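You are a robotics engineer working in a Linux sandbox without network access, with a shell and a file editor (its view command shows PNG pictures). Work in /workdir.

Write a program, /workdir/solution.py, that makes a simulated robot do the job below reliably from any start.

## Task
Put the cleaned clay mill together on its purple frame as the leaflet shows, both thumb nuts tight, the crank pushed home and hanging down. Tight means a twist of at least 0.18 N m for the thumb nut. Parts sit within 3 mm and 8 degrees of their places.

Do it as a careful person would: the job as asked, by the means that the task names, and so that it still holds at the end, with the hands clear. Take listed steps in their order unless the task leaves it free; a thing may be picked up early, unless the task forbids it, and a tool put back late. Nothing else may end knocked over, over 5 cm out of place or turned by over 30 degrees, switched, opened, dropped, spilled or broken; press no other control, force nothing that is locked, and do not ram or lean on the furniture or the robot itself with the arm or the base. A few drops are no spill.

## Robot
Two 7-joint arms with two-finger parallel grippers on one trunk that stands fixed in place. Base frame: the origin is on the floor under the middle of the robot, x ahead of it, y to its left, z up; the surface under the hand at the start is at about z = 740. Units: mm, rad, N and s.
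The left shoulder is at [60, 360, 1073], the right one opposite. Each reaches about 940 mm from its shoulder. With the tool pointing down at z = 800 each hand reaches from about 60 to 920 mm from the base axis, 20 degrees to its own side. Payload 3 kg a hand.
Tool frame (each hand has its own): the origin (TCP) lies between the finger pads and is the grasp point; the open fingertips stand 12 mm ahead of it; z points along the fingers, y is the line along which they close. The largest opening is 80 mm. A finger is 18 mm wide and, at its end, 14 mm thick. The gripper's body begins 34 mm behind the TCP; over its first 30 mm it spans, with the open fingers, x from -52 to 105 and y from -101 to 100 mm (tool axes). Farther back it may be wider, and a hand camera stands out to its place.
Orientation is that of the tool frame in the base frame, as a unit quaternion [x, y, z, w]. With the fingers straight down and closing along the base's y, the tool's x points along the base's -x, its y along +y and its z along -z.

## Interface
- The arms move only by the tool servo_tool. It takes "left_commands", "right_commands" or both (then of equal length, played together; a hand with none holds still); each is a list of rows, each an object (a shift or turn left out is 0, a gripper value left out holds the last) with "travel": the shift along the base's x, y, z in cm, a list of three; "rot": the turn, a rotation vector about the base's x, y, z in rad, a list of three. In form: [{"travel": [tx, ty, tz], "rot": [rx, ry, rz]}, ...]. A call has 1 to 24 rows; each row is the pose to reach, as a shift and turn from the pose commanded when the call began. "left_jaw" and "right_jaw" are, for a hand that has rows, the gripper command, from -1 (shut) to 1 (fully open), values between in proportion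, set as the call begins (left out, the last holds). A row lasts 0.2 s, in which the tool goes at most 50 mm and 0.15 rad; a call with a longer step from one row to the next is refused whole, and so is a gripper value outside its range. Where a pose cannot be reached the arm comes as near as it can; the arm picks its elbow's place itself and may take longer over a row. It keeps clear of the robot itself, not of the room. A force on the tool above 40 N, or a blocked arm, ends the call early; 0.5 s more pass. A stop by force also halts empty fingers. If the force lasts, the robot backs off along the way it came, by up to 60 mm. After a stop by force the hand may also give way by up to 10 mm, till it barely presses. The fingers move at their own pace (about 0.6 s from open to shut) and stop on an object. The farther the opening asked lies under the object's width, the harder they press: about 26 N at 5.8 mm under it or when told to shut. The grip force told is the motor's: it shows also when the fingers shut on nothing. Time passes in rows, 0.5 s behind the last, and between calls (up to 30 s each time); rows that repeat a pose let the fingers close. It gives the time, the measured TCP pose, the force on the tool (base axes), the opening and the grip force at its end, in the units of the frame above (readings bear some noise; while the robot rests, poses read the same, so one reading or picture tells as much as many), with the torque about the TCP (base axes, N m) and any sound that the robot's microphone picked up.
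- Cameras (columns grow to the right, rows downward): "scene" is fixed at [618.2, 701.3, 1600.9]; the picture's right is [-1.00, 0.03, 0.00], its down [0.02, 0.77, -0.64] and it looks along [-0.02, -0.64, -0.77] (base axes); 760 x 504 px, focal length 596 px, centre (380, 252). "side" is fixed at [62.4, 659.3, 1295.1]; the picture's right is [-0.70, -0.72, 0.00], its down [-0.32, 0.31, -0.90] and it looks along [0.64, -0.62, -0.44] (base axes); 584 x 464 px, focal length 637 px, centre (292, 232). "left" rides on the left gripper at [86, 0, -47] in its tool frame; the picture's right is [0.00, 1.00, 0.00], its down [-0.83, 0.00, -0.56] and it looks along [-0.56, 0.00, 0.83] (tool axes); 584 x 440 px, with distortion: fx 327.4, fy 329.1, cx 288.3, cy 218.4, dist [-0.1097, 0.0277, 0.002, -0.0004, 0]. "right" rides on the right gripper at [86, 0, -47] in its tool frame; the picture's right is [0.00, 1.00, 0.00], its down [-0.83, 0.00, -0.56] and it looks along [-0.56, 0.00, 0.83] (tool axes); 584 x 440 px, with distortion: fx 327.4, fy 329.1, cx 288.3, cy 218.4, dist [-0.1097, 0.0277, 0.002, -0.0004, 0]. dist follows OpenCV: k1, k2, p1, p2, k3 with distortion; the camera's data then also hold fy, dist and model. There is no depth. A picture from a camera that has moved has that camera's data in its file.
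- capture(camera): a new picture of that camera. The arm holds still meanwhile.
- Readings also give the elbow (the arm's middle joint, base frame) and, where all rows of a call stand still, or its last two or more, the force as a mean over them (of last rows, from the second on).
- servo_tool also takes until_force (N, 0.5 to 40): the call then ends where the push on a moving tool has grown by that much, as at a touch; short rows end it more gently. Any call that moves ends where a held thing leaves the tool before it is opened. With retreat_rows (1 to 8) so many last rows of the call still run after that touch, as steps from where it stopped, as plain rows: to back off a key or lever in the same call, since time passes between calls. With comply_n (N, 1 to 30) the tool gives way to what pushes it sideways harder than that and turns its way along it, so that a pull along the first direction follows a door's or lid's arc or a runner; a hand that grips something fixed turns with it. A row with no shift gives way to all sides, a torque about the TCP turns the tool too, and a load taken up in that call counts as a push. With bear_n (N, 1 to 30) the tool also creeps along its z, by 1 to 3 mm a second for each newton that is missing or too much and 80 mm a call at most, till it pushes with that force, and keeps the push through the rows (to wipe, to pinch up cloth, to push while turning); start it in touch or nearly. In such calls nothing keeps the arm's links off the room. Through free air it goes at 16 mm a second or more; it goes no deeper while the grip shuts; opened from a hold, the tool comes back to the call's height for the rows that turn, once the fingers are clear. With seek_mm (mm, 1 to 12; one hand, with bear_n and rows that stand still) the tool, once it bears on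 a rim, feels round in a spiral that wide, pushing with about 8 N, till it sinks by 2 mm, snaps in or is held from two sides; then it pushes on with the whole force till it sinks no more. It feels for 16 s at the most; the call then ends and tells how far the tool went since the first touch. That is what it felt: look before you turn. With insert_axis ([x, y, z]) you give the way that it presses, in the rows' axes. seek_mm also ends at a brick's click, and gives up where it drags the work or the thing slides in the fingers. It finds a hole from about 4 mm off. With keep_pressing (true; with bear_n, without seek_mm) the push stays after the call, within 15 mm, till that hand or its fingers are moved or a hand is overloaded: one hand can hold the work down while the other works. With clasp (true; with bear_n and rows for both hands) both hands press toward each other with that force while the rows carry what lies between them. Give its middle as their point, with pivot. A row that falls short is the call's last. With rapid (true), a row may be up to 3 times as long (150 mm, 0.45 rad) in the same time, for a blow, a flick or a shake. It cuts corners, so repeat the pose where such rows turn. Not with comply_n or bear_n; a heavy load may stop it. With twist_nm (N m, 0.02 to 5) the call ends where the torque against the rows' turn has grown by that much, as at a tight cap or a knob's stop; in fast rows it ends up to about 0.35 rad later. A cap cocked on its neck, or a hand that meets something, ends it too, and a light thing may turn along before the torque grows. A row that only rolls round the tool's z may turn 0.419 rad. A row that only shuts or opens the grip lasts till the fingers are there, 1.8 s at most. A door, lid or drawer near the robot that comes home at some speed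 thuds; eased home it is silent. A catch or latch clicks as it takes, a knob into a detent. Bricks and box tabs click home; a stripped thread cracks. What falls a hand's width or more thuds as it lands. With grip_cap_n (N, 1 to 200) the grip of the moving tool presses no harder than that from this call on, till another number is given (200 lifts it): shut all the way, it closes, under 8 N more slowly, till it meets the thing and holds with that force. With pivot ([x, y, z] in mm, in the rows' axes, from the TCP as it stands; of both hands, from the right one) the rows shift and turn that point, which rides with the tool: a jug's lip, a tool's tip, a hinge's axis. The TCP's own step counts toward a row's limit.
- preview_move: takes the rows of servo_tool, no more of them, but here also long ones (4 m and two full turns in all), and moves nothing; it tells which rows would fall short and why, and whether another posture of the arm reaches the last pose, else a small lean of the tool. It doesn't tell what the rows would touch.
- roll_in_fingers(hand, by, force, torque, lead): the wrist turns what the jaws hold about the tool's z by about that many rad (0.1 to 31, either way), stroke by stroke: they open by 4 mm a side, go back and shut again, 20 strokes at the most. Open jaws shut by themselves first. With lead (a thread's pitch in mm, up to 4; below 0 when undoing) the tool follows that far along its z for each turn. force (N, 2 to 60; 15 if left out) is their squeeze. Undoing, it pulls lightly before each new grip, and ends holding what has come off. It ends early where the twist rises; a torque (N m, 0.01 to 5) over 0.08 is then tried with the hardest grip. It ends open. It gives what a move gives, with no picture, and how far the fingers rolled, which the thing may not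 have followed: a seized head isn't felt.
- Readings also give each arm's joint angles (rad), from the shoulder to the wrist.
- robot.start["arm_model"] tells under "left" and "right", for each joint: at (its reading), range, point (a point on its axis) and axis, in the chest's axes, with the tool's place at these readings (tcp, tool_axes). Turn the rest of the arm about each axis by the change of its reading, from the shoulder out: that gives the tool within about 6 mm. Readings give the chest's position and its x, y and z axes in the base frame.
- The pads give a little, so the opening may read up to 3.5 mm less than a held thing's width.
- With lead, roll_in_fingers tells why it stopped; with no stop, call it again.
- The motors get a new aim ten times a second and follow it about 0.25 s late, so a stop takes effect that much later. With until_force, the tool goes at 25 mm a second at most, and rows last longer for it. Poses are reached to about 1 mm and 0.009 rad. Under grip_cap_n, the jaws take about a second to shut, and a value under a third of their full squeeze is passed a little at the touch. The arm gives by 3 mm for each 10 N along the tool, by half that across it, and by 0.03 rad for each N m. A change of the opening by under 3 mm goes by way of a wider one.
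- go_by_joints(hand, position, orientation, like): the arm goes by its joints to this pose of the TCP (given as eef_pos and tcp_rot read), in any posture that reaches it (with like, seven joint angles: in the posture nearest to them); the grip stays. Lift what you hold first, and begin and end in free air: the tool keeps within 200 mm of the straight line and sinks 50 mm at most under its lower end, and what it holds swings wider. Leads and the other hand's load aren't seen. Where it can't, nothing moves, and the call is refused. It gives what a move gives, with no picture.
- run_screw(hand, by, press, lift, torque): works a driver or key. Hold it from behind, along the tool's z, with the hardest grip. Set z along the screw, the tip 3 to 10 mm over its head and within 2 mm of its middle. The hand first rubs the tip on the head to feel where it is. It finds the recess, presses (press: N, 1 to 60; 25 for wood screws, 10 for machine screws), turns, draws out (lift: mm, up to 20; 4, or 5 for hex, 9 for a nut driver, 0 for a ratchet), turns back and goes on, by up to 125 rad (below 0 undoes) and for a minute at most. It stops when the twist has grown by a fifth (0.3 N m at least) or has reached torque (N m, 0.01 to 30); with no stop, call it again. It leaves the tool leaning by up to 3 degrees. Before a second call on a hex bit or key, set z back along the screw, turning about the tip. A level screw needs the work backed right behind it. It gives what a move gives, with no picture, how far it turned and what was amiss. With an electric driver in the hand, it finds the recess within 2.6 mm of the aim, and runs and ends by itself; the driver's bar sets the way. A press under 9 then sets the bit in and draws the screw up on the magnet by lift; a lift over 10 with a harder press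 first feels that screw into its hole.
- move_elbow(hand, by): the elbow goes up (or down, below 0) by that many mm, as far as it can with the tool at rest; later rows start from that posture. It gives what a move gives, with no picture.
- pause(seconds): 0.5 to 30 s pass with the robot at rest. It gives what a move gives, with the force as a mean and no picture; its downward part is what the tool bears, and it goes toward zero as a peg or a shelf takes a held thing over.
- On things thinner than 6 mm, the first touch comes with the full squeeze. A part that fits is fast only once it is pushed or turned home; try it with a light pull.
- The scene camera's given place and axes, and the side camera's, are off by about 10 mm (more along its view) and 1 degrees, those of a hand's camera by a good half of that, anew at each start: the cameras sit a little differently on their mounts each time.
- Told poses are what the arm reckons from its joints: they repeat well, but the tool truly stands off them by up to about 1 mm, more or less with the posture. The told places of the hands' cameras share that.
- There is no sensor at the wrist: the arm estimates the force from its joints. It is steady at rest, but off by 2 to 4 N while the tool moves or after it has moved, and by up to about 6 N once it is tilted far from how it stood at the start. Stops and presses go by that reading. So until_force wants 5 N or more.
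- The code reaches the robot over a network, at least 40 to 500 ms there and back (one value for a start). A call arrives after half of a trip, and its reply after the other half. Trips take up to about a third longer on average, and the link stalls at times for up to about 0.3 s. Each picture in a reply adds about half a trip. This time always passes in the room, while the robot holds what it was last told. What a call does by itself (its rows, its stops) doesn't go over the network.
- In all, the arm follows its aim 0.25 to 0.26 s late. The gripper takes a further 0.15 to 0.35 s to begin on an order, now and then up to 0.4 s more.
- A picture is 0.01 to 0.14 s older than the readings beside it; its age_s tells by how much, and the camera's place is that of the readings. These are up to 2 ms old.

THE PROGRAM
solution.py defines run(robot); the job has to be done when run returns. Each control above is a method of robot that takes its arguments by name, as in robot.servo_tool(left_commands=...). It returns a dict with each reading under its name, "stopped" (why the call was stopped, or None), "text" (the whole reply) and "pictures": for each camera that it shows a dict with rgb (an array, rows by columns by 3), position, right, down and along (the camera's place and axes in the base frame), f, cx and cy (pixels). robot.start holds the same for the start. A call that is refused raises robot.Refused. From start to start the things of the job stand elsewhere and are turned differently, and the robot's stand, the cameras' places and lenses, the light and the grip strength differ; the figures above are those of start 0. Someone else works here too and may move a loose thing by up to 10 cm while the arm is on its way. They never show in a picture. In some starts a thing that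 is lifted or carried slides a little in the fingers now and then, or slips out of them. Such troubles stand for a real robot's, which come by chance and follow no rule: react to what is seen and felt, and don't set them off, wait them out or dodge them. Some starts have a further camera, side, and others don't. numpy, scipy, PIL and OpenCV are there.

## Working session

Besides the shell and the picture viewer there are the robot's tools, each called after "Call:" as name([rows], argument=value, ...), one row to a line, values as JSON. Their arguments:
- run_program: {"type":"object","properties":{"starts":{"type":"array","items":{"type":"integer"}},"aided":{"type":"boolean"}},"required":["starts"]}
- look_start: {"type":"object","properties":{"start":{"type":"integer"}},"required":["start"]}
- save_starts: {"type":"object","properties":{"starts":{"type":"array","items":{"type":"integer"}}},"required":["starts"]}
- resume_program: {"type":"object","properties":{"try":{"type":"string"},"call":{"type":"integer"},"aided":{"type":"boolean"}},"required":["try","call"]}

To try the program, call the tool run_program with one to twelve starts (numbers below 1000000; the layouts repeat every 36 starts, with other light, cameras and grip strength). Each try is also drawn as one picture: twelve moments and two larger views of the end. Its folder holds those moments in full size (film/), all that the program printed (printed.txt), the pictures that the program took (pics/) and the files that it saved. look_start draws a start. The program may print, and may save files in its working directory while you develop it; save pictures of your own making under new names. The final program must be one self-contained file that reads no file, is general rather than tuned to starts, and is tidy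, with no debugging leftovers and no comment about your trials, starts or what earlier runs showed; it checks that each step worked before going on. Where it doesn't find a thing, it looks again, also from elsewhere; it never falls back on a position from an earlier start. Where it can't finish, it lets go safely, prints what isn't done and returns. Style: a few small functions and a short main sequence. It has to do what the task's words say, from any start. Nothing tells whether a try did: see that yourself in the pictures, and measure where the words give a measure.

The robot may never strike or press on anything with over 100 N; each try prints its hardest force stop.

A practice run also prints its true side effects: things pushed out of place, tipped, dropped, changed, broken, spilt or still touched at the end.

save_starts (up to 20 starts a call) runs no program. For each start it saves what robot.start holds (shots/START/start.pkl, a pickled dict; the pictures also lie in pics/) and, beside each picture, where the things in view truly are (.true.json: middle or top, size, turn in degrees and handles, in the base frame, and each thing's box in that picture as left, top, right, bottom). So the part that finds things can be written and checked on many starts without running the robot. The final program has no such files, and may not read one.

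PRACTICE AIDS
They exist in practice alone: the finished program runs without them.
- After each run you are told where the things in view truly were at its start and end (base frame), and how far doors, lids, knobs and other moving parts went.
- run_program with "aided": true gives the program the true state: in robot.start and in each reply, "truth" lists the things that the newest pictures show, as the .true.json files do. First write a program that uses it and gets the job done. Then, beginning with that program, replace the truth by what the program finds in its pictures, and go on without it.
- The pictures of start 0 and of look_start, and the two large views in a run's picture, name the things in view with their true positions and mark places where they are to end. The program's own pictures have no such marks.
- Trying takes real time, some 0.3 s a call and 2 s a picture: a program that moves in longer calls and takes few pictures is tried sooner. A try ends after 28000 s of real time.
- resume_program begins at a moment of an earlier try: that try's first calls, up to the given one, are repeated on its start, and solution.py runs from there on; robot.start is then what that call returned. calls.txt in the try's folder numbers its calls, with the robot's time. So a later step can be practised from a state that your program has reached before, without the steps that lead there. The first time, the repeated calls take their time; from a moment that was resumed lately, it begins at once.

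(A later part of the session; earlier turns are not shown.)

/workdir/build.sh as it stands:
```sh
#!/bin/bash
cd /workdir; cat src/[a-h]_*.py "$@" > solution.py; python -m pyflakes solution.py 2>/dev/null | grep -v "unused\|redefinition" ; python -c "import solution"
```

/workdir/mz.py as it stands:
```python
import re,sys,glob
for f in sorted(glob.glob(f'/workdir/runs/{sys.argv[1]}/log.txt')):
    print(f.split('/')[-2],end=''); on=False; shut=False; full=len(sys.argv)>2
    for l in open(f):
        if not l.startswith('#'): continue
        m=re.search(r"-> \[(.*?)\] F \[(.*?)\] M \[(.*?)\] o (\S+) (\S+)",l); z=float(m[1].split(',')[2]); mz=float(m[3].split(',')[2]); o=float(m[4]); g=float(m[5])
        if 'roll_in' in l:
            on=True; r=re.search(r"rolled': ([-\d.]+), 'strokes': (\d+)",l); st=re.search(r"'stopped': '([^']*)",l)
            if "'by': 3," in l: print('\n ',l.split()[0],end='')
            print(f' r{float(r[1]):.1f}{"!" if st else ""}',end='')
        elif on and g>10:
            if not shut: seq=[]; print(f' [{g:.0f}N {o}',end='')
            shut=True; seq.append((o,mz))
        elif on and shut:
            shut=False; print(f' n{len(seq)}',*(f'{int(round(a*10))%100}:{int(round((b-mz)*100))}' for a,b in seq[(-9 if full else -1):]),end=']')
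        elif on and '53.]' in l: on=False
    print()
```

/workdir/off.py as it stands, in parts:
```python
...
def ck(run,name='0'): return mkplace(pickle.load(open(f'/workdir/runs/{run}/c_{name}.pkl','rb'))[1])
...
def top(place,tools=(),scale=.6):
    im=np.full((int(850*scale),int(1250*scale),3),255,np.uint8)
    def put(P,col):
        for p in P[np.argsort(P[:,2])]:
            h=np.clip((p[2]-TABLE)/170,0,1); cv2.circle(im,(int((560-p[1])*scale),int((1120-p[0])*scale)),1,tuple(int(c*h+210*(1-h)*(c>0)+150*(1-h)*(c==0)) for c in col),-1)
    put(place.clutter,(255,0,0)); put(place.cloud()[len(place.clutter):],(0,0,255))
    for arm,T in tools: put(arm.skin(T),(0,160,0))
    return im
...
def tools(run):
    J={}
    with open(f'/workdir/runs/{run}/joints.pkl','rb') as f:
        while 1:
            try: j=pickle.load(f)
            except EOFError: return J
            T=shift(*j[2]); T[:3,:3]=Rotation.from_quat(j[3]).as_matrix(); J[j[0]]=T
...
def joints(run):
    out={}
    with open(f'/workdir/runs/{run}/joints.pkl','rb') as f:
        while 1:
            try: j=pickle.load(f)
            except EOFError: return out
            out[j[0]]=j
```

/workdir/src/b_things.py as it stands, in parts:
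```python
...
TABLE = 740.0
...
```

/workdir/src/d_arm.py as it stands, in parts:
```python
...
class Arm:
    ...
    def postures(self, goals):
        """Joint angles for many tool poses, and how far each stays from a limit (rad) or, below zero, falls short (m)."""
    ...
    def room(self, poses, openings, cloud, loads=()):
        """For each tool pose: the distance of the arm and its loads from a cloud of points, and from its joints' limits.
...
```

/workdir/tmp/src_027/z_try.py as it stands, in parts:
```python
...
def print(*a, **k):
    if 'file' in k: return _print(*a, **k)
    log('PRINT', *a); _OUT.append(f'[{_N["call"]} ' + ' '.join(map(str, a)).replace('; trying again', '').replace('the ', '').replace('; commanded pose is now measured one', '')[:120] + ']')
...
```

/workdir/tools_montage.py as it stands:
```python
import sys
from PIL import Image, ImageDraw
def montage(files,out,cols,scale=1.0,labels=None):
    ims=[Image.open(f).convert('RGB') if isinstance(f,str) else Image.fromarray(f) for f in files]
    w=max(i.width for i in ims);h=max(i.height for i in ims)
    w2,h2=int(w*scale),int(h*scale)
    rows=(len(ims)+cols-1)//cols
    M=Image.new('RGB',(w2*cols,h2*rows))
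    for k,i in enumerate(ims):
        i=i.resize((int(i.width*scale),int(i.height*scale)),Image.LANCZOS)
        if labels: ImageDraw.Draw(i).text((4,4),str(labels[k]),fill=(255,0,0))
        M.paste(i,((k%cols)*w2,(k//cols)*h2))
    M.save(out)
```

Call:
run_program(starts=[311,325,326,328,330,332,334,338,341,344,350,354])

```text
start 311: the program ran to its end; ended at 1188 s after 359 calls; force stops 0; side effects: none; picture: runs/029_start311/film.png
truly, at the start (base frame, mm): steel roller middle [727.0, 231.0, 763.0], turned -177.0 degrees; scraper plate middle [624.0, 226.0, 771.0], turned -87.0 degrees; bearing cover middle [793.0, -93.0, 745.0], turned 13.0 degrees; steel roller middle [784.0, 233.0, 763.0], turned 3.0 degrees; scraper plate middle [669.0, 228.0, 771.0], turned -87.0 degrees; bearing cover middle [758.0, -242.0, 745.0], turned 134.0 degrees; catch tray middle [880.0, -264.0, 749.0], turned -84.0 degrees; crank handle middle [499.0, -107.0, 749.0], turned -99.0 degrees; thumb nut middle [807.0, 103.0, 748.0], turned 142.0 degrees; thumb nut middle [546.0, 101.0, 748.0], turned -165.0 degrees; black daisy bead middle [625.0, -417.0, 759.0], turned 127.0 degrees; pink round bead middle [685.0, -394.0, 756.0], turned -159.0 degrees; silver end cap middle [625.0, -463.0, 756.0], turned 90.0 degrees; yellow drum bead middle [685.0, -440.0, 757.0], turned 164.0 degrees; bead board middle [655.0, -440.0, 748.0], turned -90.0 degrees; pen blank middle [795.0, -405.0, 822.0], turned -90.0 degrees
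truly, at the end (base frame, mm): steel roller middle [718.0, 0.0, 831.0], turned 0.0 degrees; scraper plate middle [663.0, 0.0, 823.0], turned -90.0 degrees; bearing cover middle [705.0, -88.0, 851.0], turned 90.0 degrees; steel roller middle [691.0, 0.0, 831.0], turned 0.0 degrees; scraper plate middle [747.0, 1.0, 823.0], turned -90.0 degrees; bearing cover middle [706.0, 88.0, 851.0], turned 90.0 degrees; catch tray middle [705.0, 0.0, 755.0], turned -90.0 degrees; crank handle middle [690.0, -112.0, 800.0], turned -90.0 degrees; thumb nut middle [705.0, -88.0, 864.0], turned 8.0 degrees; thumb nut middle [705.0, 88.0, 864.0], turned 1.0 degrees; silver end cap middle [625.0, -463.0, 756.0], turned 90.0 degrees; black daisy bead middle [625.0, -417.0, 759.0], turned 127.0 degrees; bead board middle [655.0, -440.0, 748.0], turned -90.0 degrees; purple round bead middle [685.0, -486.0, 757.0], turned 90.0 degrees; yellow drum bead middle [685.0, -440.0, 757.0], turned 164.0 degrees; pink round bead middle [685.0, -394.0, 756.0], turned -159.0 degrees
aside39 tra rol rol scr scr cov aside189 cov nut aside278 nut cra cpu 161 rss 281

start 325: the program ran to its end; ended at 1215 s after 390 calls; force stops 0; side effects: none; picture: runs/029_start325/film.png
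truly, at the start (base frame, mm): steel roller middle [617.0, 254.0, 763.0], turned 178.0 degrees; scraper plate middle [514.0, 257.0, 771.0], turned -92.0 degrees; bearing cover middle [575.0, 71.0, 745.0], turned -78.0 degrees; steel roller middle [674.0, 252.0, 763.0], turned -2.0 degrees; scraper plate middle [559.0, 256.0, 771.0], turned -92.0 degrees; bearing cover middle [694.0, -231.0, 745.0], turned 38.0 degrees; catch tray middle [866.0, -279.0, 749.0], turned -22.0 degrees; crank handle middle [466.0, -100.0, 749.0], turned -118.0 degrees; thumb nut middle [632.0, -142.0, 748.0], turned 17.0 degrees; thumb nut middle [564.0, -217.0, 748.0], turned 53.0 degrees; drying rest middle [594.0, 255.0, 750.0], turned -92.0 degrees
truly, at the end (base frame, mm): steel roller middle [692.0, 0.0, 831.0], turned 180.0 degrees; scraper plate middle [663.0, 0.0, 823.0], turned -90.0 degrees; bearing cover middle [705.0, 88.0, 851.0], turned -90.0 degrees; steel roller middle [718.0, 0.0, 831.0], turned 0.0 degrees; scraper plate middle [747.0, 1.0, 823.0], turned -90.0 degrees; bearing cover middle [705.0, -87.0, 851.0], turned -90.0 degrees; catch tray middle [705.0, 1.0, 755.0], turned -90.0 degrees; crank handle middle [690.0, -112.0, 800.0], turned -90.0 degrees; thumb nut middle [705.0, 88.0, 864.0], turned -112.0 degrees; thumb nut middle [705.0, -88.0, 864.0], turned -80.0 degrees; silver end cap middle [625.0, -463.0, 756.0], turned 90.0 degrees; black daisy bead middle [625.0, -417.0, 759.0], turned 127.0 degrees; bead board middle [655.0, -440.0, 748.0], turned -90.0 degrees; purple round bead middle [685.0, -486.0, 757.0], turned 90.0 degrees; yellow drum bead middle [685.0, -440.0, 757.0], turned 164.0 degrees; pink round bead middle [685.0, -394.0, 756.0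], turned -159.0 degrees
aside39 [53 left arm was stopped on its way: stopped in row 13 (left hand): held thing left tool] tra rol rol scr scr cov cov [229 left arm was stopped on its way: stopped in row 1 (left hand): held thing left tool] nut pass293 nut aside360 cra cpu 139 rss 313

start 326: the program ran to its end; ended at 1062 s after 351 calls; force stops 0; side effects: none; picture: runs/029_start326/film.png
truly, at the start (base frame, mm): steel roller middle [726.0, 229.0, 763.0], turned 170.0 degrees; scraper plate middle [625.0, 248.0, 771.0], turned -100.0 degrees; bearing cover middle [614.0, -131.0, 745.0], turned 34.0 degrees; steel roller middle [782.0, 219.0, 763.0], turned -10.0 degrees; scraper plate middle [669.0, 240.0, 771.0], turned -100.0 degrees; bearing cover middle [766.0, -346.0, 745.0], turned -104.0 degrees; catch tray middle [935.0, -334.0, 749.0], turned 24.0 degrees; crank handle middle [575.0, -257.0, 749.0], turned -55.0 degrees; thumb nut middle [820.0, -210.0, 748.0], turned 149.0 degrees; thumb nut middle [504.0, 8.0, 748.0], turned -167.0 degrees; drying rest middle [704.0, 233.0, 750.0], turned -100.0 degrees; leaflet middle [966.0, 66.0, 873.0], turned -88.0 degrees; black daisy bead middle [675.0, -467.0, 759.0], turned 127.0 degrees
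truly, at the end (base frame, mm): steel roller middle [742.0, -50.0, 831.0], turned 180.0 degrees; scraper plate middle [713.0, -49.0, 823.0], turned -90.0 degrees; bearing cover middle [755.0, 39.0, 851.0], turned 90.0 degrees; steel roller middle [769.0, -50.0, 831.0], turned 0.0 degrees; scraper plate middle [797.0, -51.0, 823.0], turned -90.0 degrees; bearing cover middle [755.0, -138.0, 851.0], turned -89.0 degrees; catch tray middle [755.0, -50.0, 755.0], turned 90.0 degrees; crank handle middle [740.0, -162.0, 800.0], turned -91.0 degrees; thumb nut middle [755.0, -138.0, 864.0], turned -58.0 degrees; thumb nut middle [755.0, 38.0, 864.0], turned -176.0 degrees; black daisy bead middle [675.0, -467.0, 759.0], turned 127.0 degrees; silver end cap middle [675.0, -513.0, 756.0], turned 90.0 degrees; bead board middle [705.0, -490.0, 748.0], turned -90.0 degrees; yellow drum bead middle [735.0, -490.0, 757.0], turned 164.0 degrees; pink round bead middle [735.0, -444.0, 756.0], turned -159.0 degrees; purple round bead middle [735.0, -536.0, 757.0], turned 90.0 degrees
aside39 tra rol rol scr scr cov [181 cover is no longer where it was] cov nut nut cra cpu 110 rss 308

start 328: the program ran to its end; ended at 1056 s after 314 calls; force stops 0; side effects: none; picture: runs/029_start328/film.png
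truly, at the start (base frame, mm): steel roller middle [661.0, 178.0, 763.0], turned -152.0 degrees; scraper plate middle [569.0, 130.0, 771.0], turned -62.0 degrees; bearing cover middle [524.0, -127.0, 745.0], turned -60.0 degrees; steel roller middle [711.0, 204.0, 763.0], turned 28.0 degrees; scraper plate middle [609.0, 151.0, 771.0], turned -62.0 degrees; bearing cover middle [665.0, -271.0, 745.0], turned -106.0 degrees; catch tray middle [856.0, -236.0, 749.0], turned -10.0 degrees; crank handle middle [502.0, -235.0, 749.0], turned -73.0 degrees; thumb nut middle [614.0, -186.0, 748.0], turned 69.0 degrees; thumb nut middle [612.0, -385.0, 748.0], turned 126.0 degrees; drying rest middle [641.0, 167.0, 750.0], turned -62.0 degrees; leaflet middle [923.0, 101.0, 873.0], turned -86.0 degrees
truly, at the end (base frame, mm): steel roller middle [718.0, -50.0, 831.0], turned 0.0 degrees; scraper plate middle [747.0, -50.0, 823.0], turned -90.0 degrees; bearing cover middle [705.0, 38.0, 851.0], turned 90.0 degrees; steel roller middle [691.0, -51.0, 831.0], turned 0.0 degrees; scraper plate middle [663.0, -50.0, 823.0], turned -90.0 degrees; bearing cover middle [705.0, -138.0, 851.0], turned -90.0 degrees; catch tray middle [705.0, -50.0, 755.0], turned -90.0 degrees; crank handle middle [690.0, -162.0, 800.0], turned -90.0 degrees; thumb nut middle [705.0, 38.0, 864.0], turned -66.0 degrees; thumb nut middle [705.0, -138.0, 864.0], turned -8.0 degrees; black daisy bead middle [625.0, -467.0, 759.0], turned 127.0 degrees; silver end cap middle [625.0, -513.0, 756.0], turned 90.0 degrees; bead board middle [655.0, -490.0, 748.0], turned -90.0 degrees; yellow drum bead middle [685.0, -490.0, 757.0], turned 164.0 degrees; pink round bead middle [685.0, -444.0, 756.0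], turned -159.0 degrees; purple round bead middle [685.0, -536.0, 757.0], turned 90.0 degrees
tra rol rol scr scr cov cov nut nut cra cpu 107 rss 283

start 330: the program ran to its end; ended at 1288 s after 419 calls; force stops 0; side effects: none; picture: runs/029_start330/film.png
truly, at the start (base frame, mm): steel roller middle [611.0, 258.0, 763.0], turned -158.0 degrees; scraper plate middle [515.0, 220.0, 771.0], turned -68.0 degrees; bearing cover middle [805.0, -86.0, 745.0], turned -177.0 degrees; steel roller middle [664.0, 279.0, 763.0], turned 22.0 degrees; scraper plate middle [557.0, 237.0, 771.0], turned -68.0 degrees; bearing cover middle [718.0, -210.0, 745.0], turned 58.0 degrees; catch tray middle [831.0, -301.0, 749.0], turned -1.0 degrees; crank handle middle [532.0, -242.0, 749.0], turned -111.0 degrees; thumb nut middle [617.0, -167.0, 748.0], turned -130.0 degrees; thumb nut middle [478.0, -28.0, 748.0], turned 140.0 degrees; drying rest middle [590.0, 250.0, 750.0], turned -68.0 degrees; black daisy bead middle [625.0, -417.0, 759.0], turned 127.0 degrees
truly, at the end (base frame, mm): steel roller middle [692.0, 0.0, 831.0], turned 0.0 degrees; scraper plate middle [663.0, -1.0, 823.0], turned -90.0 degrees; bearing cover middle [705.0, -88.0, 851.0], turned -90.0 degrees; steel roller middle [718.0, -1.0, 831.0], turned 0.0 degrees; scraper plate middle [747.0, 1.0, 823.0], turned -90.0 degrees; bearing cover middle [705.0, 88.0, 851.0], turned 90.0 degrees; catch tray middle [705.0, 0.0, 755.0], turned 90.0 degrees; crank handle middle [690.0, -112.0, 800.0], turned -90.0 degrees; thumb nut middle [705.0, -88.0, 864.0], turned 97.0 degrees; thumb nut middle [705.0, 88.0, 864.0], turned 130.0 degrees; silver end cap middle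 [625.0, -463.0, 756.0], turned 90.0 degrees; black daisy bead middle [625.0, -417.0, 759.0], turned 127.0 degrees; bead board middle [655.0, -440.0, 748.0], turned -90.0 degrees; purple round bead middle [685.0, -486.0, 757.0], turned 90.0 degrees; yellow drum bead middle [685.0, -440.0, 757.0], turned 164.0 degrees; pink round bead middle [685.0, -394.0, 756.0], turned -159.0 degrees
aside39 [55 left arm was stopped on its way: stopped in row 12 (left hand): held thing left tool] tra drag89 rol rol scr [187 left arm was stopped on its way: stopped in row 19 (left hand): held thing left tool] scr cov aside260 cov nut nut cra cpu 224 rss 311

start 332: the program ran to its end; ended at 1259 s after 382 calls; force stops 0; side effects: none; picture: runs/029_start332/film.png
truly, at the start (base frame, mm): steel roller middle [578.0, 210.0, 763.0], turned -159.0 degrees; scraper plate middle [482.0, 173.0, 771.0], turned -69.0 degrees; bearing cover middle [485.0, -272.0, 745.0], turned 68.0 degrees; steel roller middle [632.0, 230.0, 763.0], turned 21.0 degrees; scraper plate middle [524.0, 189.0, 771.0], turned -69.0 degrees; bearing cover middle [472.0, -169.0, 745.0], turned -45.0 degrees; catch tray middle [895.0, -268.0, 749.0], turned 5.0 degrees; crank handle middle [630.0, -220.0, 749.0], turned -86.0 degrees; thumb nut middle [870.0, -177.0, 748.0], turned -174.0 degrees; thumb nut middle [632.0, -371.0, 748.0], turned -88.0 degrees; drying rest middle [557.0, 202.0, 750.0], turned -69.0 degrees; leaflet middle [887.0, 74.0, 873.0], turned -91.0 degrees
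truly, at the end (base frame, mm): steel roller middle [692.0, -50.0, 831.0], turned 180.0 degrees; scraper plate middle [747.0, -49.0, 823.0], turned -90.0 degrees; bearing cover middle [706.0, -138.0, 851.0], turned 90.0 degrees; steel roller middle [718.0, -49.0, 831.0], turned 0.0 degrees; scraper plate middle [663.0, -49.0, 823.0], turned -90.0 degrees; bearing cover middle [706.0, 38.0, 851.0], turned -90.0 degrees; catch tray middle [705.0, -50.0, 755.0], turned -90.0 degrees; crank handle middle [690.0, -162.0, 800.0], turned -91.0 degrees; thumb nut middle [705.0, 38.0, 864.0], turned -164.0 degrees; thumb nut middle [705.0, -138.0, 864.0], turned 176.0 degrees; black daisy bead middle [625.0, -467.0, 759.0], turned 127.0 degrees; silver end cap middle [625.0, -513.0, 756.0], turned 90.0 degrees; bead board middle [655.0, -490.0, 748.0], turned -90.0 degrees; yellow drum bead middle [685.0, -490.0, 757.0], turned 164.0 degrees; pink round bead middle [685.0, -444.0, 756.0], turned -159.0 degrees; purple round bead middle [685.0, -536.0, 757.0], turned 90.0 degrees
aside39 tra rol rol [119 right arm was stopped on its way: stopped in row 20 (right hand): held thing left tool] scr drag157 scr cov cov nut nut [344 crank slipped out of fingers] cra cpu 248 rss 305

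start 334: the program ran to its end; ended at 1039 s after 357 calls; force stops 0; side effects: none; picture: runs/029_start334/film.png
truly, at the start (base frame, mm): steel roller middle [640.0, 182.0, 763.0], turned -154.0 degrees; scraper plate middle [548.0, 137.0, 771.0], turned -64.0 degrees; bearing cover middle [608.0, -61.0, 745.0], turned -161.0 degrees; steel roller middle [691.0, 207.0, 763.0], turned 26.0 degrees; scraper plate middle [588.0, 156.0, 771.0], turned -64.0 degrees; bearing cover middle [661.0, -328.0, 745.0], turned 168.0 degrees; catch tray middle [808.0, -270.0, 749.0], turned 3.0 degrees; crank handle middle [572.0, -342.0, 749.0], turned -72.0 degrees; thumb nut middle [506.0, -128.0, 748.0], turned -86.0 degrees; thumb nut middle [768.0, -390.0, 748.0], turned 10.0 degrees; drying rest middle [620.0, 172.0, 750.0], turned -64.0 degrees; black daisy bead middle [625.0, -517.0, 759.0], turned 127.0 degrees; pink round bead middle [685.0, -494.0, 756.0], turned -159.0 degrees
truly, at the end (base frame, mm): steel roller middle [692.0, -101.0, 831.0], turned 180.0 degrees; scraper plate middle [747.0, -101.0, 823.0], turned -90.0 degrees; bearing cover middle [704.0, -188.0, 851.0], turned -90.0 degrees; steel roller middle [719.0, -101.0, 831.0], turned 0.0 degrees; scraper plate middle [663.0, -101.0, 823.0], turned -90.0 degrees; bearing cover middle [706.0, -12.0, 851.0], turned 90.0 degrees; catch tray middle [705.0, -100.0, 755.0], turned 90.0 degrees; crank handle middle [690.0, -212.0, 800.0], turned -91.0 degrees; thumb nut middle [705.0, -12.0, 864.0], turned -96.0 degrees; thumb nut middle [705.0, -188.0, 864.0], turned -5.0 degrees; black daisy bead middle [625.0, -517.0, 759.0], turned 127.0 degrees; silver end cap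 middle [625.0, -563.0, 756.0], turned 90.0 degrees; bead board middle [655.0, -540.0, 748.0], turned -90.0 degrees; pink round bead middle [685.0, -494.0, 756.0], turned -159.0 degrees; yellow drum bead middle [685.0, -540.0, 757.0], turned 164.0 degrees; purple round bead middle [685.0, -586.0, 757.0], turned 90.0 degrees
aside39 tra rol rol scr scr cov aside192 cov nut nut cra cpu 143 rss 278

start 338: the program ran to its end; ended at 1454 s after 509 calls; force stops 0; side effects: none; picture: runs/029_start338/film.png
truly, at the start (base frame, mm): steel roller middle [716.0, 161.0, 763.0], turned -150.0 degrees; scraper plate middle [627.0, 110.0, 771.0], turned -60.0 degrees; bearing cover middle [490.0, -118.0, 745.0], turned 75.0 degrees; steel roller middle [765.0, 190.0, 763.0], turned 30.0 degrees; scraper plate middle [666.0, 132.0, 771.0], turned -60.0 degrees; bearing cover middle [604.0, -174.0, 745.0], turned -136.0 degrees; catch tray middle [847.0, -340.0, 749.0], turned 60.0 degrees; crank handle middle [630.0, -373.0, 749.0], turned -64.0 degrees; thumb nut middle [616.0, -16.0, 748.0], turned -106.0 degrees; thumb nut middle [494.0, -294.0, 748.0], turned -92.0 degrees; pink round bead middle [685.0, -494.0, 756.0], turned -159.0 degrees; black daisy bead middle [625.0, -517.0, 759.0], turned 127.0 degrees; pen blank middle [795.0, -505.0, 822.0], turned -90.0 degrees; yellow drum bead middle [685.0, -540.0, 757.0], turned 164.0 degrees; bead board middle [655.0, -540.0, 748.0], turned -90.0 degrees; silver end cap middle [625.0, -563.0, 756.0], turned 90.0 degrees
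truly, at the end (base frame, mm): steel roller middle [719.0, -99.0, 831.0], turned 0.0 degrees; scraper plate middle [747.0, -100.0, 823.0], turned -90.0 degrees; bearing cover middle [705.0, -12.0, 851.0], turned 90.0 degrees; steel roller middle [692.0, -101.0, 831.0], turned 180.0 degrees; scraper plate middle [663.0, -101.0, 823.0], turned -90.0 degrees; bearing cover middle [706.0, -188.0, 851.0], turned -90.0 degrees; catch tray middle [705.0, -100.0, 755.0], turned 90.0 degrees; crank handle middle [690.0, -212.0, 800.0], turned -90.0 degrees; thumb nut middle [705.0, -188.0, 864.0], turned 133.0 degrees; thumb nut middle [705.0, -12.0, 864.0], turned 141.0 degrees; black daisy bead middle [625.0, -517.0, 759.0], turned 127.0 degrees; silver end cap middle [625.0, -563.0, 756.0], turned 90.0 degrees; bead board middle [655.0, -540.0, 748.0], turned -90.0 degrees; pink round bead middle [685.0, -494.0, 756.0], turned -159.0 degrees; yellow drum bead middle [685.0, -540.0, 757.0], turned 164.0 degrees; purple round bead middle [685.0, -586.0, 757.0], turned 90.0 degrees
aside39 tra rol [94 roller slipped out of fingers] rol scr scr [195 cover slipped out of fingers] [219 left arm was stopped on its way: stopped in row 9 (left hand): held thing left tool] [242 left arm was stopped on its way: stopped in row 9 (left hand): held thing left tool] cov [284 cover slipped out of fingers] cov nut aside384 nut aside456 [470 right arm was stopped on its way: stopped in row 8 (right hand): held thing left tool] cra cpu 199 rss 305

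start 341: the program ran to its end; ended at 1227 s after 394 calls; force stops 0; side effects: pen rack tipped; pen blank tipped; pen blank tipped; pen rack was pushed out of place; picture: runs/029_start341/film.png
truly, at the start (base frame, mm): steel roller middle [731.0, 229.0, 763.0], turned 166.0 degrees; scraper plate middle [631.0, 254.0, 771.0], turned -104.0 degrees; bearing cover middle [727.0, -265.0, 745.0], turned -68.0 degrees; steel roller middle [786.0, 215.0, 763.0], turned -14.0 degrees; scraper plate middle [674.0, 243.0, 771.0], turned -104.0 degrees; bearing cover middle [400.0, -109.0, 745.0], turned -176.0 degrees; catch tray middle [929.0, -226.0, 749.0], turned 94.0 degrees; crank handle middle [601.0, -244.0, 749.0], turned -71.0 degrees; thumb nut middle [501.0, -51.0, 748.0], turned 70.0 degrees; thumb nut middle [692.0, -188.0, 748.0], turned 98.0 degrees; black daisy bead middle [625.0, -417.0, 759.0], turned 127.0 degrees; pink round bead middle [685.0, -394.0, 756.0], turned -159.0 degrees; silver end cap middle [625.0, -463.0, 756.0], turned 90.0 degrees; yellow drum bead middle [685.0, -440.0, 757.0], turned 164.0 degrees; bead board middle [655.0, -440.0, 748.0], turned -90.0 degrees; pen blank middle [795.0, -405.0, 822.0], turned -90.0 degrees
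truly, at the end (base frame, mm): steel roller middle [718.0, 1.0, 831.0], turned 0.0 degrees; scraper plate middle [663.0, 0.0, 823.0], turned -90.0 degrees; bearing cover middle [706.0, -88.0, 851.0], turned -90.0 degrees; steel roller middle [691.0, 0.0, 831.0], turned -180.0 degrees; scraper plate middle [747.0, 0.0, 823.0], turned -90.0 degrees; bearing cover middle [706.0, 88.0, 851.0], turned 90.0 degrees; catch tray middle [706.0, 0.0, 755.0], turned 90.0 degrees; crank handle middle [690.0, -112.0, 800.0], turned -90.0 degrees; thumb nut middle [705.0, 88.0, 864.0], turned 31.0 degrees; thumb nut middle [705.0, -88.0, 864.0], turned -35.0 degrees; silver end cap middle [625.0, -463.0, 756.0], turned 90.0 degrees; black daisy bead middle [625.0, -417.0, 759.0], turned 127.0 degrees; bead board middle [655.0, -440.0, 748.0], turned -90.0 degrees; purple round bead middle [685.0, -486.0, 757.0], turned 90.0 degrees; yellow drum bead middle [685.0, -440.0, 757.0], turned 164.0 degrees; pink round bead middle [685.0, -394.0, 756.0], turned -159.0 degrees
aside40 tra rol rol scr scr cov cov [212 left arm was stopped on its way: stopped in row 23 (left hand): held thing left tool] [233 left arm was stopped on its way: stopped in row 12 (left hand): held thing left tool] nut nut aside365 cra cpu 137 rss 304

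start 344: the program ran to its end; ended at 1129 s after 382 calls; force stops 1, the hardest at 51 N; side effects: none; picture: runs/029_start344/film.png
truly, at the start (base frame, mm): steel roller middle [692.0, 289.0, 763.0], turned -174.0 degrees; scraper plate middle [590.0, 277.0, 771.0], turned -84.0 degrees; bearing cover middle [520.0, -35.0, 745.0], turned -111.0 degrees; steel roller middle [749.0, 295.0, 763.0], turned 6.0 degrees; scraper plate middle [634.0, 282.0, 771.0], turned -84.0 degrees; bearing cover middle [679.0, -207.0, 745.0], turned 12.0 degrees; catch tray middle [845.0, -157.0, 749.0], turned 92.0 degrees; crank handle middle [579.0, -199.0, 749.0], turned -83.0 degrees; thumb nut middle [557.0, 147.0, 748.0], turned -7.0 degrees; thumb nut middle [490.0, 216.0, 748.0], turned 85.0 degrees; drying rest middle [670.0, 286.0, 750.0], turned -84.0 degrees; black daisy bead middle [625.0, -367.0, 759.0], turned 127.0 degrees
truly, at the end (base frame, mm): steel roller middle [718.0, 50.0, 831.0], turned 0.0 degrees; scraper plate middle [663.0, 51.0, 823.0], turned -90.0 degrees; bearing cover middle [705.0, 138.0, 851.0], turned 90.0 degrees; steel roller middle [692.0, 50.0, 831.0], turned 180.0 degrees; scraper plate middle [747.0, 50.0, 823.0], turned -90.0 degrees; bearing cover middle [705.0, -38.0, 851.0], turned -90.0 degrees; catch tray middle [706.0, 50.0, 755.0], turned -90.0 degrees; crank handle middle [692.0, -62.0, 800.0], turned -90.0 degrees; thumb nut middle [705.0, 138.0, 864.0], turned -68.0 degrees; thumb nut middle [705.0, -38.0, 864.0], turned -166.0 degrees; silver end cap middle [625.0, -413.0, 756.0], turned 90.0 degrees; black daisy bead middle [625.0, -367.0, 759.0], turned 127.0 degrees; bead board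 middle [655.0, -390.0, 748.0], turned -90.0 degrees; purple round bead middle [685.0, -436.0, 757.0], turned 90.0 degrees; yellow drum bead middle [685.0, -390.0, 757.0], turned 164.0 degrees; pink round bead middle [685.0, -344.0, 756.0], turned -159.0 degrees
[33 right arm was stopped on its way: stopped in row 17 (right hand): force on tool passed its limit at 51 N (readings are f] [42 tray was not between fingers] aside59 tra rol rol scr scr [194 cover was not between fingers] cov cov nut nut cra cpu 130 rss 312

start 350: the program ran to its end; ended at 945 s after 312 calls; force stops 0; side effects: none; picture: runs/029_start350/film.png
truly, at the start (base frame, mm): steel roller middle [713.0, 241.0, 763.0], turned -173.0 degrees; scraper plate middle [610.0, 228.0, 771.0], turned -83.0 degrees; bearing cover middle [685.0, -186.0, 745.0], turned -137.0 degrees; steel roller middle [769.0, 248.0, 763.0], turned 7.0 degrees; scraper plate middle [655.0, 234.0, 771.0], turned -83.0 degrees; bearing cover middle [557.0, -57.0, 745.0], turned 128.0 degrees; catch tray middle [855.0, -266.0, 749.0], turned 25.0 degrees; crank handle middle [513.0, -174.0, 749.0], turned -67.0 degrees; thumb nut middle [452.0, 118.0, 748.0], turned -140.0 degrees; thumb nut middle [552.0, 70.0, 748.0], turned 18.0 degrees; black daisy bead middle [625.0, -417.0, 759.0], turned 127.0 degrees; pink round bead middle [685.0, -394.0, 756.0], turned -159.0 degrees; pen blank middle [795.0, -405.0, 822.0], turned -90.0 degrees; yellow drum bead middle [685.0, -440.0, 757.0], turned 164.0 degrees; silver end cap middle [625.0, -463.0, 756.0], turned 90.0 degrees; bead board middle [655.0, -440.0, 748.0], turned -90.0 degrees
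truly, at the end (base frame, mm): steel roller middle [719.0, 0.0, 831.0], turned 180.0 degrees; scraper plate middle [663.0, 1.0, 823.0], turned -90.0 degrees; bearing cover middle [705.0, -88.0, 851.0], turned 90.0 degrees; steel roller middle [692.0, 0.0, 831.0], turned 180.0 degrees; scraper plate middle [747.0, -1.0, 823.0], turned -90.0 degrees; bearing cover middle [705.0, 88.0, 851.0], turned -89.0 degrees; catch tray middle [705.0, 1.0, 755.0], turned 90.0 degrees; crank handle middle [690.0, -112.0, 800.0], turned -91.0 degrees; thumb nut middle [705.0, -88.0, 864.0], turned 95.0 degrees; thumb nut middle [705.0, 88.0, 864.0], turned 6.0 degrees; silver end cap middle [625.0, -463.0, 756.0], turned 90.0 degrees; black daisy bead middle [625.0, -417.0, 759.0], turned 127.0 degrees; bead board middle [655.0, -440.0, 748.0], turned -90.0 degrees; purple round bead middle [685.0, -486.0, 757.0], turned 90.0 degrees; yellow drum bead middle [685.0, -440.0, 757.0], turned 164.0 degrees; pink round bead middle [685.0, -394.0, 756.0], turned -159.0 degrees
tra rol rol scr scr cov cov nut nut cra cpu 122 rss 285

start 354: the program ran to its end; ended at 990 s after 339 calls; force stops 0; side effects: none; picture: runs/029_start354/film.png
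truly, at the start (base frame, mm): steel roller middle [688.0, 273.0, 763.0], turned 158.0 degrees; scraper plate middle [593.0, 312.0, 771.0], turned -112.0 degrees; bearing cover middle [595.0, 53.0, 745.0], turned -178.0 degrees; steel roller middle [741.0, 252.0, 763.0], turned -22.0 degrees; scraper plate middle [634.0, 295.0, 771.0], turned -112.0 degrees; bearing cover middle [748.0, -279.0, 745.0], turned -93.0 degrees; catch tray middle [838.0, -148.0, 749.0], turned 141.0 degrees; crank handle middle [641.0, -177.0, 749.0], turned -121.0 degrees; thumb nut middle [533.0, 90.0, 748.0], turned -2.0 degrees; thumb nut middle [485.0, 59.0, 748.0], turned -105.0 degrees; drying rest middle [667.0, 282.0, 750.0], turned -112.0 degrees; pink round bead middle [685.0, -344.0, 756.0], turned -159.0 degrees; black daisy bead middle [625.0, -367.0, 759.0], turned 127.0 degrees; pen blank middle [795.0, -355.0, 822.0], turned -90.0 degrees; yellow drum bead middle [685.0, -390.0, 757.0], turned 164.0 degrees; bead board middle [655.0, -390.0, 748.0], turned -90.0 degrees
truly, at the end (base frame, mm): steel roller middle [691.0, 49.0, 831.0], turned -180.0 degrees; scraper plate middle [663.0, 50.0, 823.0], turned -90.0 degrees; bearing cover middle [706.0, 139.0, 851.0], turned 90.0 degrees; steel roller middle [718.0, 50.0, 831.0], turned 0.0 degrees; scraper plate middle [747.0, 50.0, 823.0], turned -90.0 degrees; bearing cover middle [705.0, -38.0, 851.0], turned -90.0 degrees; catch tray middle [705.0, 50.0, 755.0], turned -90.0 degrees; crank handle middle [690.0, -62.0, 800.0], turned -90.0 degrees; thumb nut middle [705.0, 138.0, 864.0], turned 110.0 degrees; thumb nut middle [705.0, -38.0, 864.0], turned 177.0 degrees; silver end cap middle [625.0, -413.0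, 756.0], turned 90.0 degrees; black daisy bead middle [625.0, -367.0, 759.0], turned 127.0 degrees; bead board middle [655.0, -390.0, 748.0], turned -90.0 degrees; purple round bead middle [685.0, -436.0, 757.0], turned 90.0 degrees; yellow drum bead middle [685.0, -390.0, 757.0], turned 164.0 degrees; pink round bead middle [685.0, -344.0, 756.0], turned -159.0 degrees
aside39 tra rol rol scr scr cov cov nut nut cra cpu 142 rss 283
```

```bash
cd /workdir && cp -r src tmp/src_029 && ./build.sh && python mz.py '029_*' | cut -c1-200; ./lg.sh 029_start344 28 45 260
```

```text
029_start311
  #229 r3.0 r16.6 r16.8 r1.7! [29N 27.3 n27 59:45] [37N 25.5 n5 55:-4]
  #300 r3.0 r17.5 r17.5 r0.4! [29N 26.6 n22 55:46] [36N 16.8 n7 68:4] [27N 0.0 n4 0:-16]
029_start325
  #258 r3.0 r16.9 r16.9 r1.1! [33N 25.7 n15 62:29] [33N 26.7 n4 67:-25] [33N 26.7 n1 67:-82] [33N 27.0 n1 70:54] [33N 27.0
  #317 r3.0 n5 70:-35] r16.6 r16.6 r2.3! [33N 26.7 n22 59:42] [32N 16.7 n4 67:7] [34N 16.7 n7 67:1] [23N 0.0 n4 0:2]
029_start326
  #230 r3.0 r19.7 r16.0! [25N 25.8 n14 60:29] r4.9! [25N 26.8 n5 72:36] [43N 27.0
  #283 r3.0 n8 55:17] r17.5 r16.9! [25N 27.0 n21 60:37] r2.0! [26N 25.5 n8 60:30] [43N 16.5 n7 65:-10] [22N 0.0 n4 0:15]
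029_start328
  #205 r3.0 r17.1 r17.1 r1.0! [30N 25.5 n13 60:60] [38N 26.8
  #245 r3.0 n7 68:21] r17.5 r17.5 r0.0! [30N 27.3 n33 60:40] [38N 16.6 n7 66:1] [26N 0.0 n3 0:-18]
029_start330
  #301 r3.0 r19.9 r15.3! [31N 26.8 n21 60:41] [40N 27.0
  #352 r3.0 n8 70:14] r17.5 r17.5 r0.4! [30N 26.5 n20 60:34] r1.0! [30N 25.5 n6 60:46] [40N 16.5 n7 65:-1] [31N 0.0 n4 0:-21]
029_start332
  #267 r3.0 r19.9 r16.2! [28N 26.0 n10 65:36] [43N 26.5
  #307 r3.0 n7 63:13] r17.5 r17.0! [26N 27.0 n20 60:26] [43N 16.6 n2 0:-36] [32N 0.0 n2 0:-8] [43N 16.6 n7 66:-1] [34N 0.0 n4 0:1]
029_start334
  #234 r3.0 r19.9 r15.3! [30N 26.8 n22 60:35] [40N 27.0
  #285 r3.0 n7 70:0] r17.6 r15.4 r2.5! [30N 27.2 n32 60:44] [40N 16.6 n7 66:-3] [30N 0.0 n4 0:-4]
029_start338
  #338 r3.0 r17.1 r17.1 r1.1! [26N 27.4 n25 61:35] [44N 25.4 n4 54:2] [43N 26.9
  #406 r3.0 n8 66:16] r17.6 r15.4 r3.5! [25N 27.4 n30 61:35] [42N 16.6 n4 66:-6] [43N 16.6 n3 0:11] [33N 0.0 n1 0:-3] [43N 16.6 n7 66:-1] [34N 0.0 n4 0:-7]
029_start341
  #260 r3.0 r16.6 r16.8 r1.8! [33N 27.0 n12 74:23] r4.1! [33N 27.2 n20 60:38] [33N 27.0
  #325 r3.0 n7 70:9] r17.5 r17.5 r0.4! [32N 25.8 n21 56:51] [33N 7.4 n4 74:10]
029_start344
  #263 r3.0 r19.7 r15.5! [30N 27.3 n33 61:38] [40N 26.7
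  #326 r3.0 n8 67:12] r17.3 r17.3 r0.4! [30N 25.8 n19 58:53] [40N 16.8 n7 68:-1] [31N 0.0 n4 0:-9]
029_start350
  #209 r3.0 r19.9 r15.7! [31N 25.6 n15 62:49] [31N 27.2
  #253 r3.0 n7 72:3] r17.5 r17.5 r0.0! [32N 27.2 n22 56:44] [31N 16.6 n7 66:-9] [24N 0.0 n4 0:42]
029_start354
  #216 r3.0 r19.7 r15.6! [26N 26.7 n7 73:11] r0.7! [27N 26.7 n17 64:48] [27N 27.3
  #272 r3.0 n7 70:-2] r17.3 r17.3 r1.1! [27N 27.3 n30 60:43] [27N 16.7 n7 67:7] [22N 0.0 n4 0:12]
#29 t55 r 20r [67.9 -335.2 11.] -> [759.7 -282.3 983.8] o 80.0 0.0
#31 t58 r 13r [-359.9 -187.4 65.9] -> [400.1 -470.0 1050.3] o 80.0 0.1
FIND tray [18 20 22 24 26 28 30 32] rating 0.95 [844.79 -157.39 749.02 0. 0. 1.78]
FIND cover [18 20 22 24 26 28 30 32] rating 1.00 [679.19 -206.83 745.11 -0. -0. -78.05]
FIND cover [18 20 22 24 26 28 30 32] rating 0.99 [519.84 -34.55 744.88 -0. -0. -20.68]
FIND roller [18 20 22 24 26 28 30 32] rating 0.80 [748.92 294.16 762.31 0. 0. 6.45]
FIND roller [18 20 22 24 26 28 30 32] rating 0.76 [692.01 288.07 762.16 0. -0. -173.61]
FIND crank [18 20 22 24 26 28 30 32] rating 0.79 [607.61 -180.73 748.81 -5.42 89.88 5.42]
FIND scraper [18 20 22 24 26 28 30 32] rating 0.67 [634.6 282.05 770.49 0. -0. -173.52]
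FIND scraper [18 20 22 24 26 28 30 32] rating 0.58 [589.95 277.25 770.49 0. -0. -173.53]
FIND nut [18 20 22 24 26 28 30 32] rating 0.75 [556.85 147.12 747.95 -0. 0. 172.]
FIND nut [18 20 22 24 26 28 30 32] rating 0.74 [490.48 215.84 747.96 -0. -0. 0.]
===== 0 call 32 cpu 31
#33 t93 r 18r [440.3 226.4 -236.6] {jaw: -0.66} -> [849.3 -250.1 873.1] o 13.9 0.0 {stopped: 17 (right hand): the force on the tool passed its limit at 51 N stops so far: 1 the hardest at 51 N}
PRINT the right arm was stopped on its way: 17 (right hand): the force on the tool passed its limit at 51 N ; trying again
#34 t94 l 2r [0. 0. 0.] -> [400.2 469.4 1049.8] o 80.0 0.1 {stops so far: 1 the hardest at 51 N}
#35 t96 r 4r [0. 0. 106.9] -> [849.6 -247.9 983.2] o 13.9 0.1 {stops so far: 1 the hardest at 51 N}
#36 t100 r 6r [-9.3 4.3 -169.7] {jaw: -0.66} -> [839.8 -244.2 812.6] o 13.9 0.1 {stops so far: 1 the hardest at 51 N}
 v37 TRAY sup 0.96 moved [1.13 0.43 0.02] [0. -0. -0.39] at [845.92 -156.96 749.04]
#38 t101 r 2r [1.8 3.2 -9.4] -> [841.2 -240.3 803.2] o 13.9 0.0 {stops so far: 1 the hardest at 51 N}
#39 t104 r 10r [5.4 11.6 -43.] {uf: 8.0} -> [846.6 -232.0 772.2] o 13.9 0.1 {stopped: " 9 (right hand): touch
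#40 t106 r 6r [0.6 3.1 -11.5] {uf: 10.0} -> [847.6 -232.8 770.0] o 13.9 0.0 {stopped: " 5 (right hand): touch
#41 t108 r 5r [0. 0. 0.] {jaw: -0.66} -> [847.6 -232.2 770.4] o 13.9 0.0 {stops so far: 1 the hardest at 51 N}
#42 t109 r 4r [-6.7 -10.4 43.5] -> [840.3 -242.2 814.0] o 13.9 0.1 {stops so far: 1 the hardest at 51 N}
PRINT the tray was not between the fingers; trying again
#43 t110 l 2r [0. 0. 0.] -> [400.0 469.7 1049.8] o 80.0 0.0 {stops so far: 1 the hardest at 51 N}
#44 t112 r 6r [0. 0. 166.4] -> [840.3 -242.4 979.9] o 13.9 0.0 {stops so far: 1 the hardest at 51 N}
===== lost44 call 44 cpu 37
#45 t115 r 10r [-67.9 159. 39.4] {jaw: 1.0} -> [772.6 -83.0 1019.4] o 80.0 0.1 {stops so far: 1 the hardest at 51 N}
```

View /workdir/runs/029_start341/film.png

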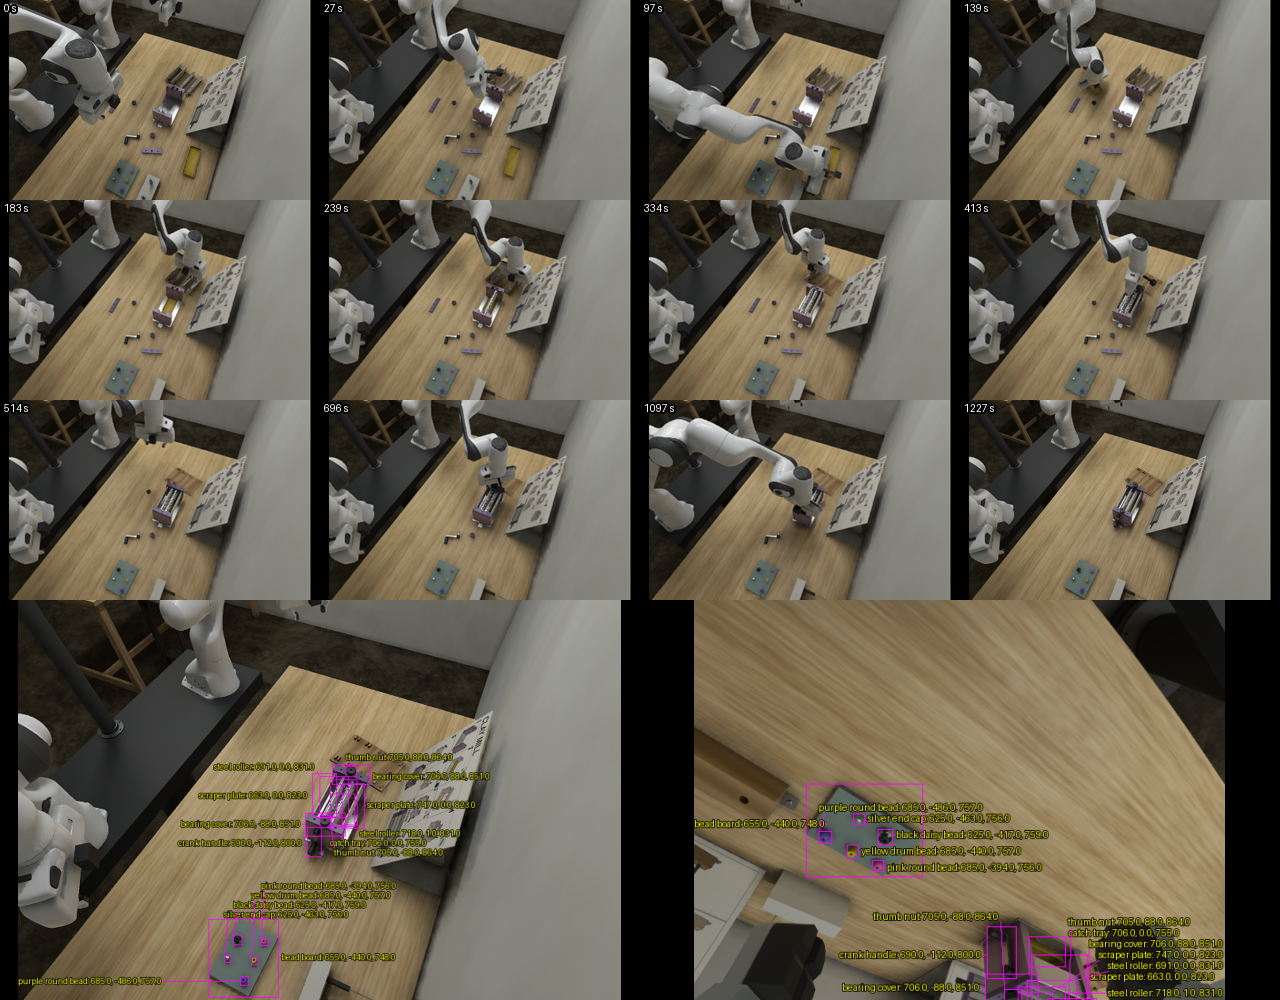

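```bash
cd /workdir && ./lg.sh 029_start341 33 42 230; cat > tmp/x.py <<'EOF'
from off import *
ims=[]
for run,n in (('029_start341',36),('029_start344',33)):
    place=ck(run); J=joints(run); T=tools(run); arm=place.arms[1]
    c=place.clutter; tall=c[c[:,2]>TABLE+60]
    print(run,len(c),len(tall))
    pen=c[(c[:,0]>740)&(c[:,0]<880)&(c[:,1]<place.frame[1,3]-300)]
    for z in np.unique(pen[:,2]): 
        q=pen[pen[:,2]==z]; print('  ',z,len(q),q.min(0)[:2],q.max(0)[:2])
    for k in range(33,42):
        if k in T: print(k,T[k][:3,3],np.round(J[k][4],2).tolist(),arm.postures([T[k]])[0][0].round(2).tolist(),arm.room([T[k]],14,c)[0])
    ims.append(top(place,[(arm,T[n])]))
cv2.imwrite('tmp/a.png',np.hstack(ims)[...,::-1])
EOF
python - < tmp/x.py
```

```text
#33 t91 r 24r [472.4 157.2 -214.7] {jaw: -0.66} -> [872.4 -312.8 835.1] o 13.5 0.1
#34 t93 r 4r [20.5 6.8 -29.3] {jaw: -0.66} -> [892.7 -306.1 805.6] o 13.5 0.1
 v35 TRAY sup 0.75 moved [1.69 0.83 0.02] [0. 0. -0.31] at [930.15 -227.43 749.04]
#36 t94 r 2r [6.5 2.1 -8.4] -> [899.1 -304.1 798.0] o 13.5 0.1
#37 t97 r 11r [23.3 4.6 -38.4] {uf: 8.0} -> [922.6 -299.3 758.9] o 13.5 0.0
#38 t99 r 5r [0. 0. 0.] {jaw: -1.0} -> [922.6 -299.4 759.3] o 2.3 32.9
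#39 t101 r 5r [0. 0. 30.] -> [922.6 -299.9 788.9] o 2.3 32.8
 v40 TRAY sup 0.91 moved [0.15 -0.8 0.11] [0.01 0.02 -0.08] at [930.07 -228.27 784.31]
#41 t116 r 24r [-324.4 240.1 129.9] -> [598.2 -59.5 919.6] o 2.3 32.5
#42 t120 r 19r [-223. 165. -130.] -> [375.4 105.4 789.0] o 2.3 33.1
029_start341 3854 2284
   748.0 81 [ 772. -660.] [ 876. -380.]
   760.0 76 [ 772. -660.] [ 876. -380.]
   772.0 67 [ 772. -612.] [ 876. -380.]
   784.0 63 [ 772. -604.] [ 876. -380.]
   796.0 74 [ 772. -604.] [ 876. -380.]
   808.0 47 [ 772. -604.] [ 876. -388.]
   820.0 25 [ 772. -604.] [ 876. -396.]
   832.0 18 [ 796. -604.] [ 876. -404.]
   844.0 20 [ 796. -604.] [ 876. -476.]
   856.0 29 [ 796. -604.] [ 876. -476.]
   868.0 23 [ 796. -604.] [ 876. -476.]
   880.0 19 [ 796. -604.] [ 876. -476.]
   892.0 19 [ 796. -604.] [ 876. -476.]
   904.0 19 [ 796. -604.] [ 876. -476.]
   916.0 19 [ 796. -604.] [ 876. -476.]
33 [ 872.4 -312.8  835.1] [-0.07, 0.97, 0.16, 1.4, -0.09, 0.25, -3.03] [-0.02, 0.96, 0.1, 1.41, 0.04, 0.25, -3.11] [23.5]
34 [ 892.7 -306.1  805.6] [-0.07, 1.11, 0.18, 1.24, -0.14, 0.26, -3.11] [-0.02, 1.1, 0.11, 1.25, 0.03, 0.25, -3.21] [23.5]
36 [ 899.1 -304.1  798. ] [-0.06, 1.15, 0.17, 1.18, -0.14, 0.27, -3.1] [-0.01, 1.14, 0.1, 1.19, 0.01, 0.27, -3.19] [23.5]
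37 [ 922.6 -299.3  758.9] [-0.03, 1.38, 0.18, 0.85, -0.14, 0.38, -3.11] [0.01, 1.37, 0.1, 0.86, -0.0, 0.37, -3.18] [5.3]
38 [ 922.6 -299.4  759.3] [-0.03, 1.37, 0.18, 0.85, -0.14, 0.38, -3.11] [0.01, 1.37, 0.1, 0.86, -0.0, 0.37, -3.17] [6.1]
39 [ 922.6 -299.9  788.9] [-0.04, 1.28, 0.18, 0.95, -0.15, 0.37, -3.1] [0.01, 1.27, 0.1, 0.95, 0.0, 0.37, -3.17] [23.5]
41 [598.2 -59.5 919.6] [0.56, 0.42, -0.05, 1.87, -0.04, 0.93, -1.38] [0.28, 0.44, 0.26, 1.87, -0.2, 0.94, -1.27] [23.5]
029_start344 4532 2790
   748.0 83 [ 772. -660.] [ 876. -332.]
   760.0 71 [ 772. -660.] [ 876. -332.]
   772.0 62 [ 772. -660.] [ 876. -332.]
   784.0 61 [ 772. -660.] [ 876. -332.]
   796.0 71 [ 772. -660.] [ 876. -332.]
   808.0 65 [ 772. -660.] [ 876. -340.]
   820.0 40 [ 772. -660.] [ 876. -348.]
   832.0 31 [ 788. -660.] [ 876. -356.]
   844.0 36 [ 788. -660.] [ 876. -404.]
   856.0 31 [ 788. -660.] [ 876. -404.]
   868.0 21 [ 788. -660.] [ 876. -404.]
   880.0 19 [ 788. -660.] [ 876. -404.]
   892.0 19 [ 788. -660.] [ 876. -404.]
   904.0 18 [ 852. -660.] [ 876. -484.]
   916.0 18 [ 852. -660.] [ 876. -484.]
33 [ 849.3 -250.1  873.1] [0.18, 0.96, -0.1, 1.15, 0.3, 0.89, -0.07] [0.13, 0.95, -0.03, 1.15, 0.22, 0.88, -0.04] [23.5]
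34 [ 400.2  469.4 1049.8] [-0.18, -0.58, -0.13, 2.68, -0.09, 1.03, -0.94] [1.24, 1.67, 0.03, 0.55, -0.13, 2.57, 1.72] [-30.]
35 [ 849.6 -247.9  983.2] [0.17, 0.83, -0.1, 1.1, 0.27, 1.07, -0.04] [0.15, 0.83, -0.06, 1.1, 0.24, 1.06, -0.02] [23.5]
36 [ 839.8 -244.2  812.6] [0.12, 1.04, -0.02, 1.16, 0.36, 0.83, -0.13] [0.09, 1.04, 0.02, 1.16, 0.32, 0.82, -0.12] [14.7]
38 [ 841.2 -240.3  803.2] [0.12, 1.06, -0.02, 1.14, 0.36, 0.82, -0.12] [0.09, 1.06, 0.03, 1.14, 0.31, 0.81, -0.1] [14.1]
39 [ 846.6 -232.   772.2] [0.13, 1.16, -0.01, 1.04, 0.35, 0.82, -0.1] [0.1, 1.16, 0.04, 1.05, 0.28, 0.81, -0.07] [5.3]
40 [ 847.6 -232.8  770. ] [0.14, 1.17, -0.03, 1.04, 0.34, 0.81, -0.08] [0.1, 1.16, 0.04, 1.04, 0.26, 0.8, -0.05] [5.7]
41 [ 847.6 -232.2  770.4] [0.14, 1.16, -0.02, 1.04, 0.34, 0.81, -0.09] [0.1, 1.16, 0.04, 1.04, 0.26, 0.8, -0.06] [5.9]
```

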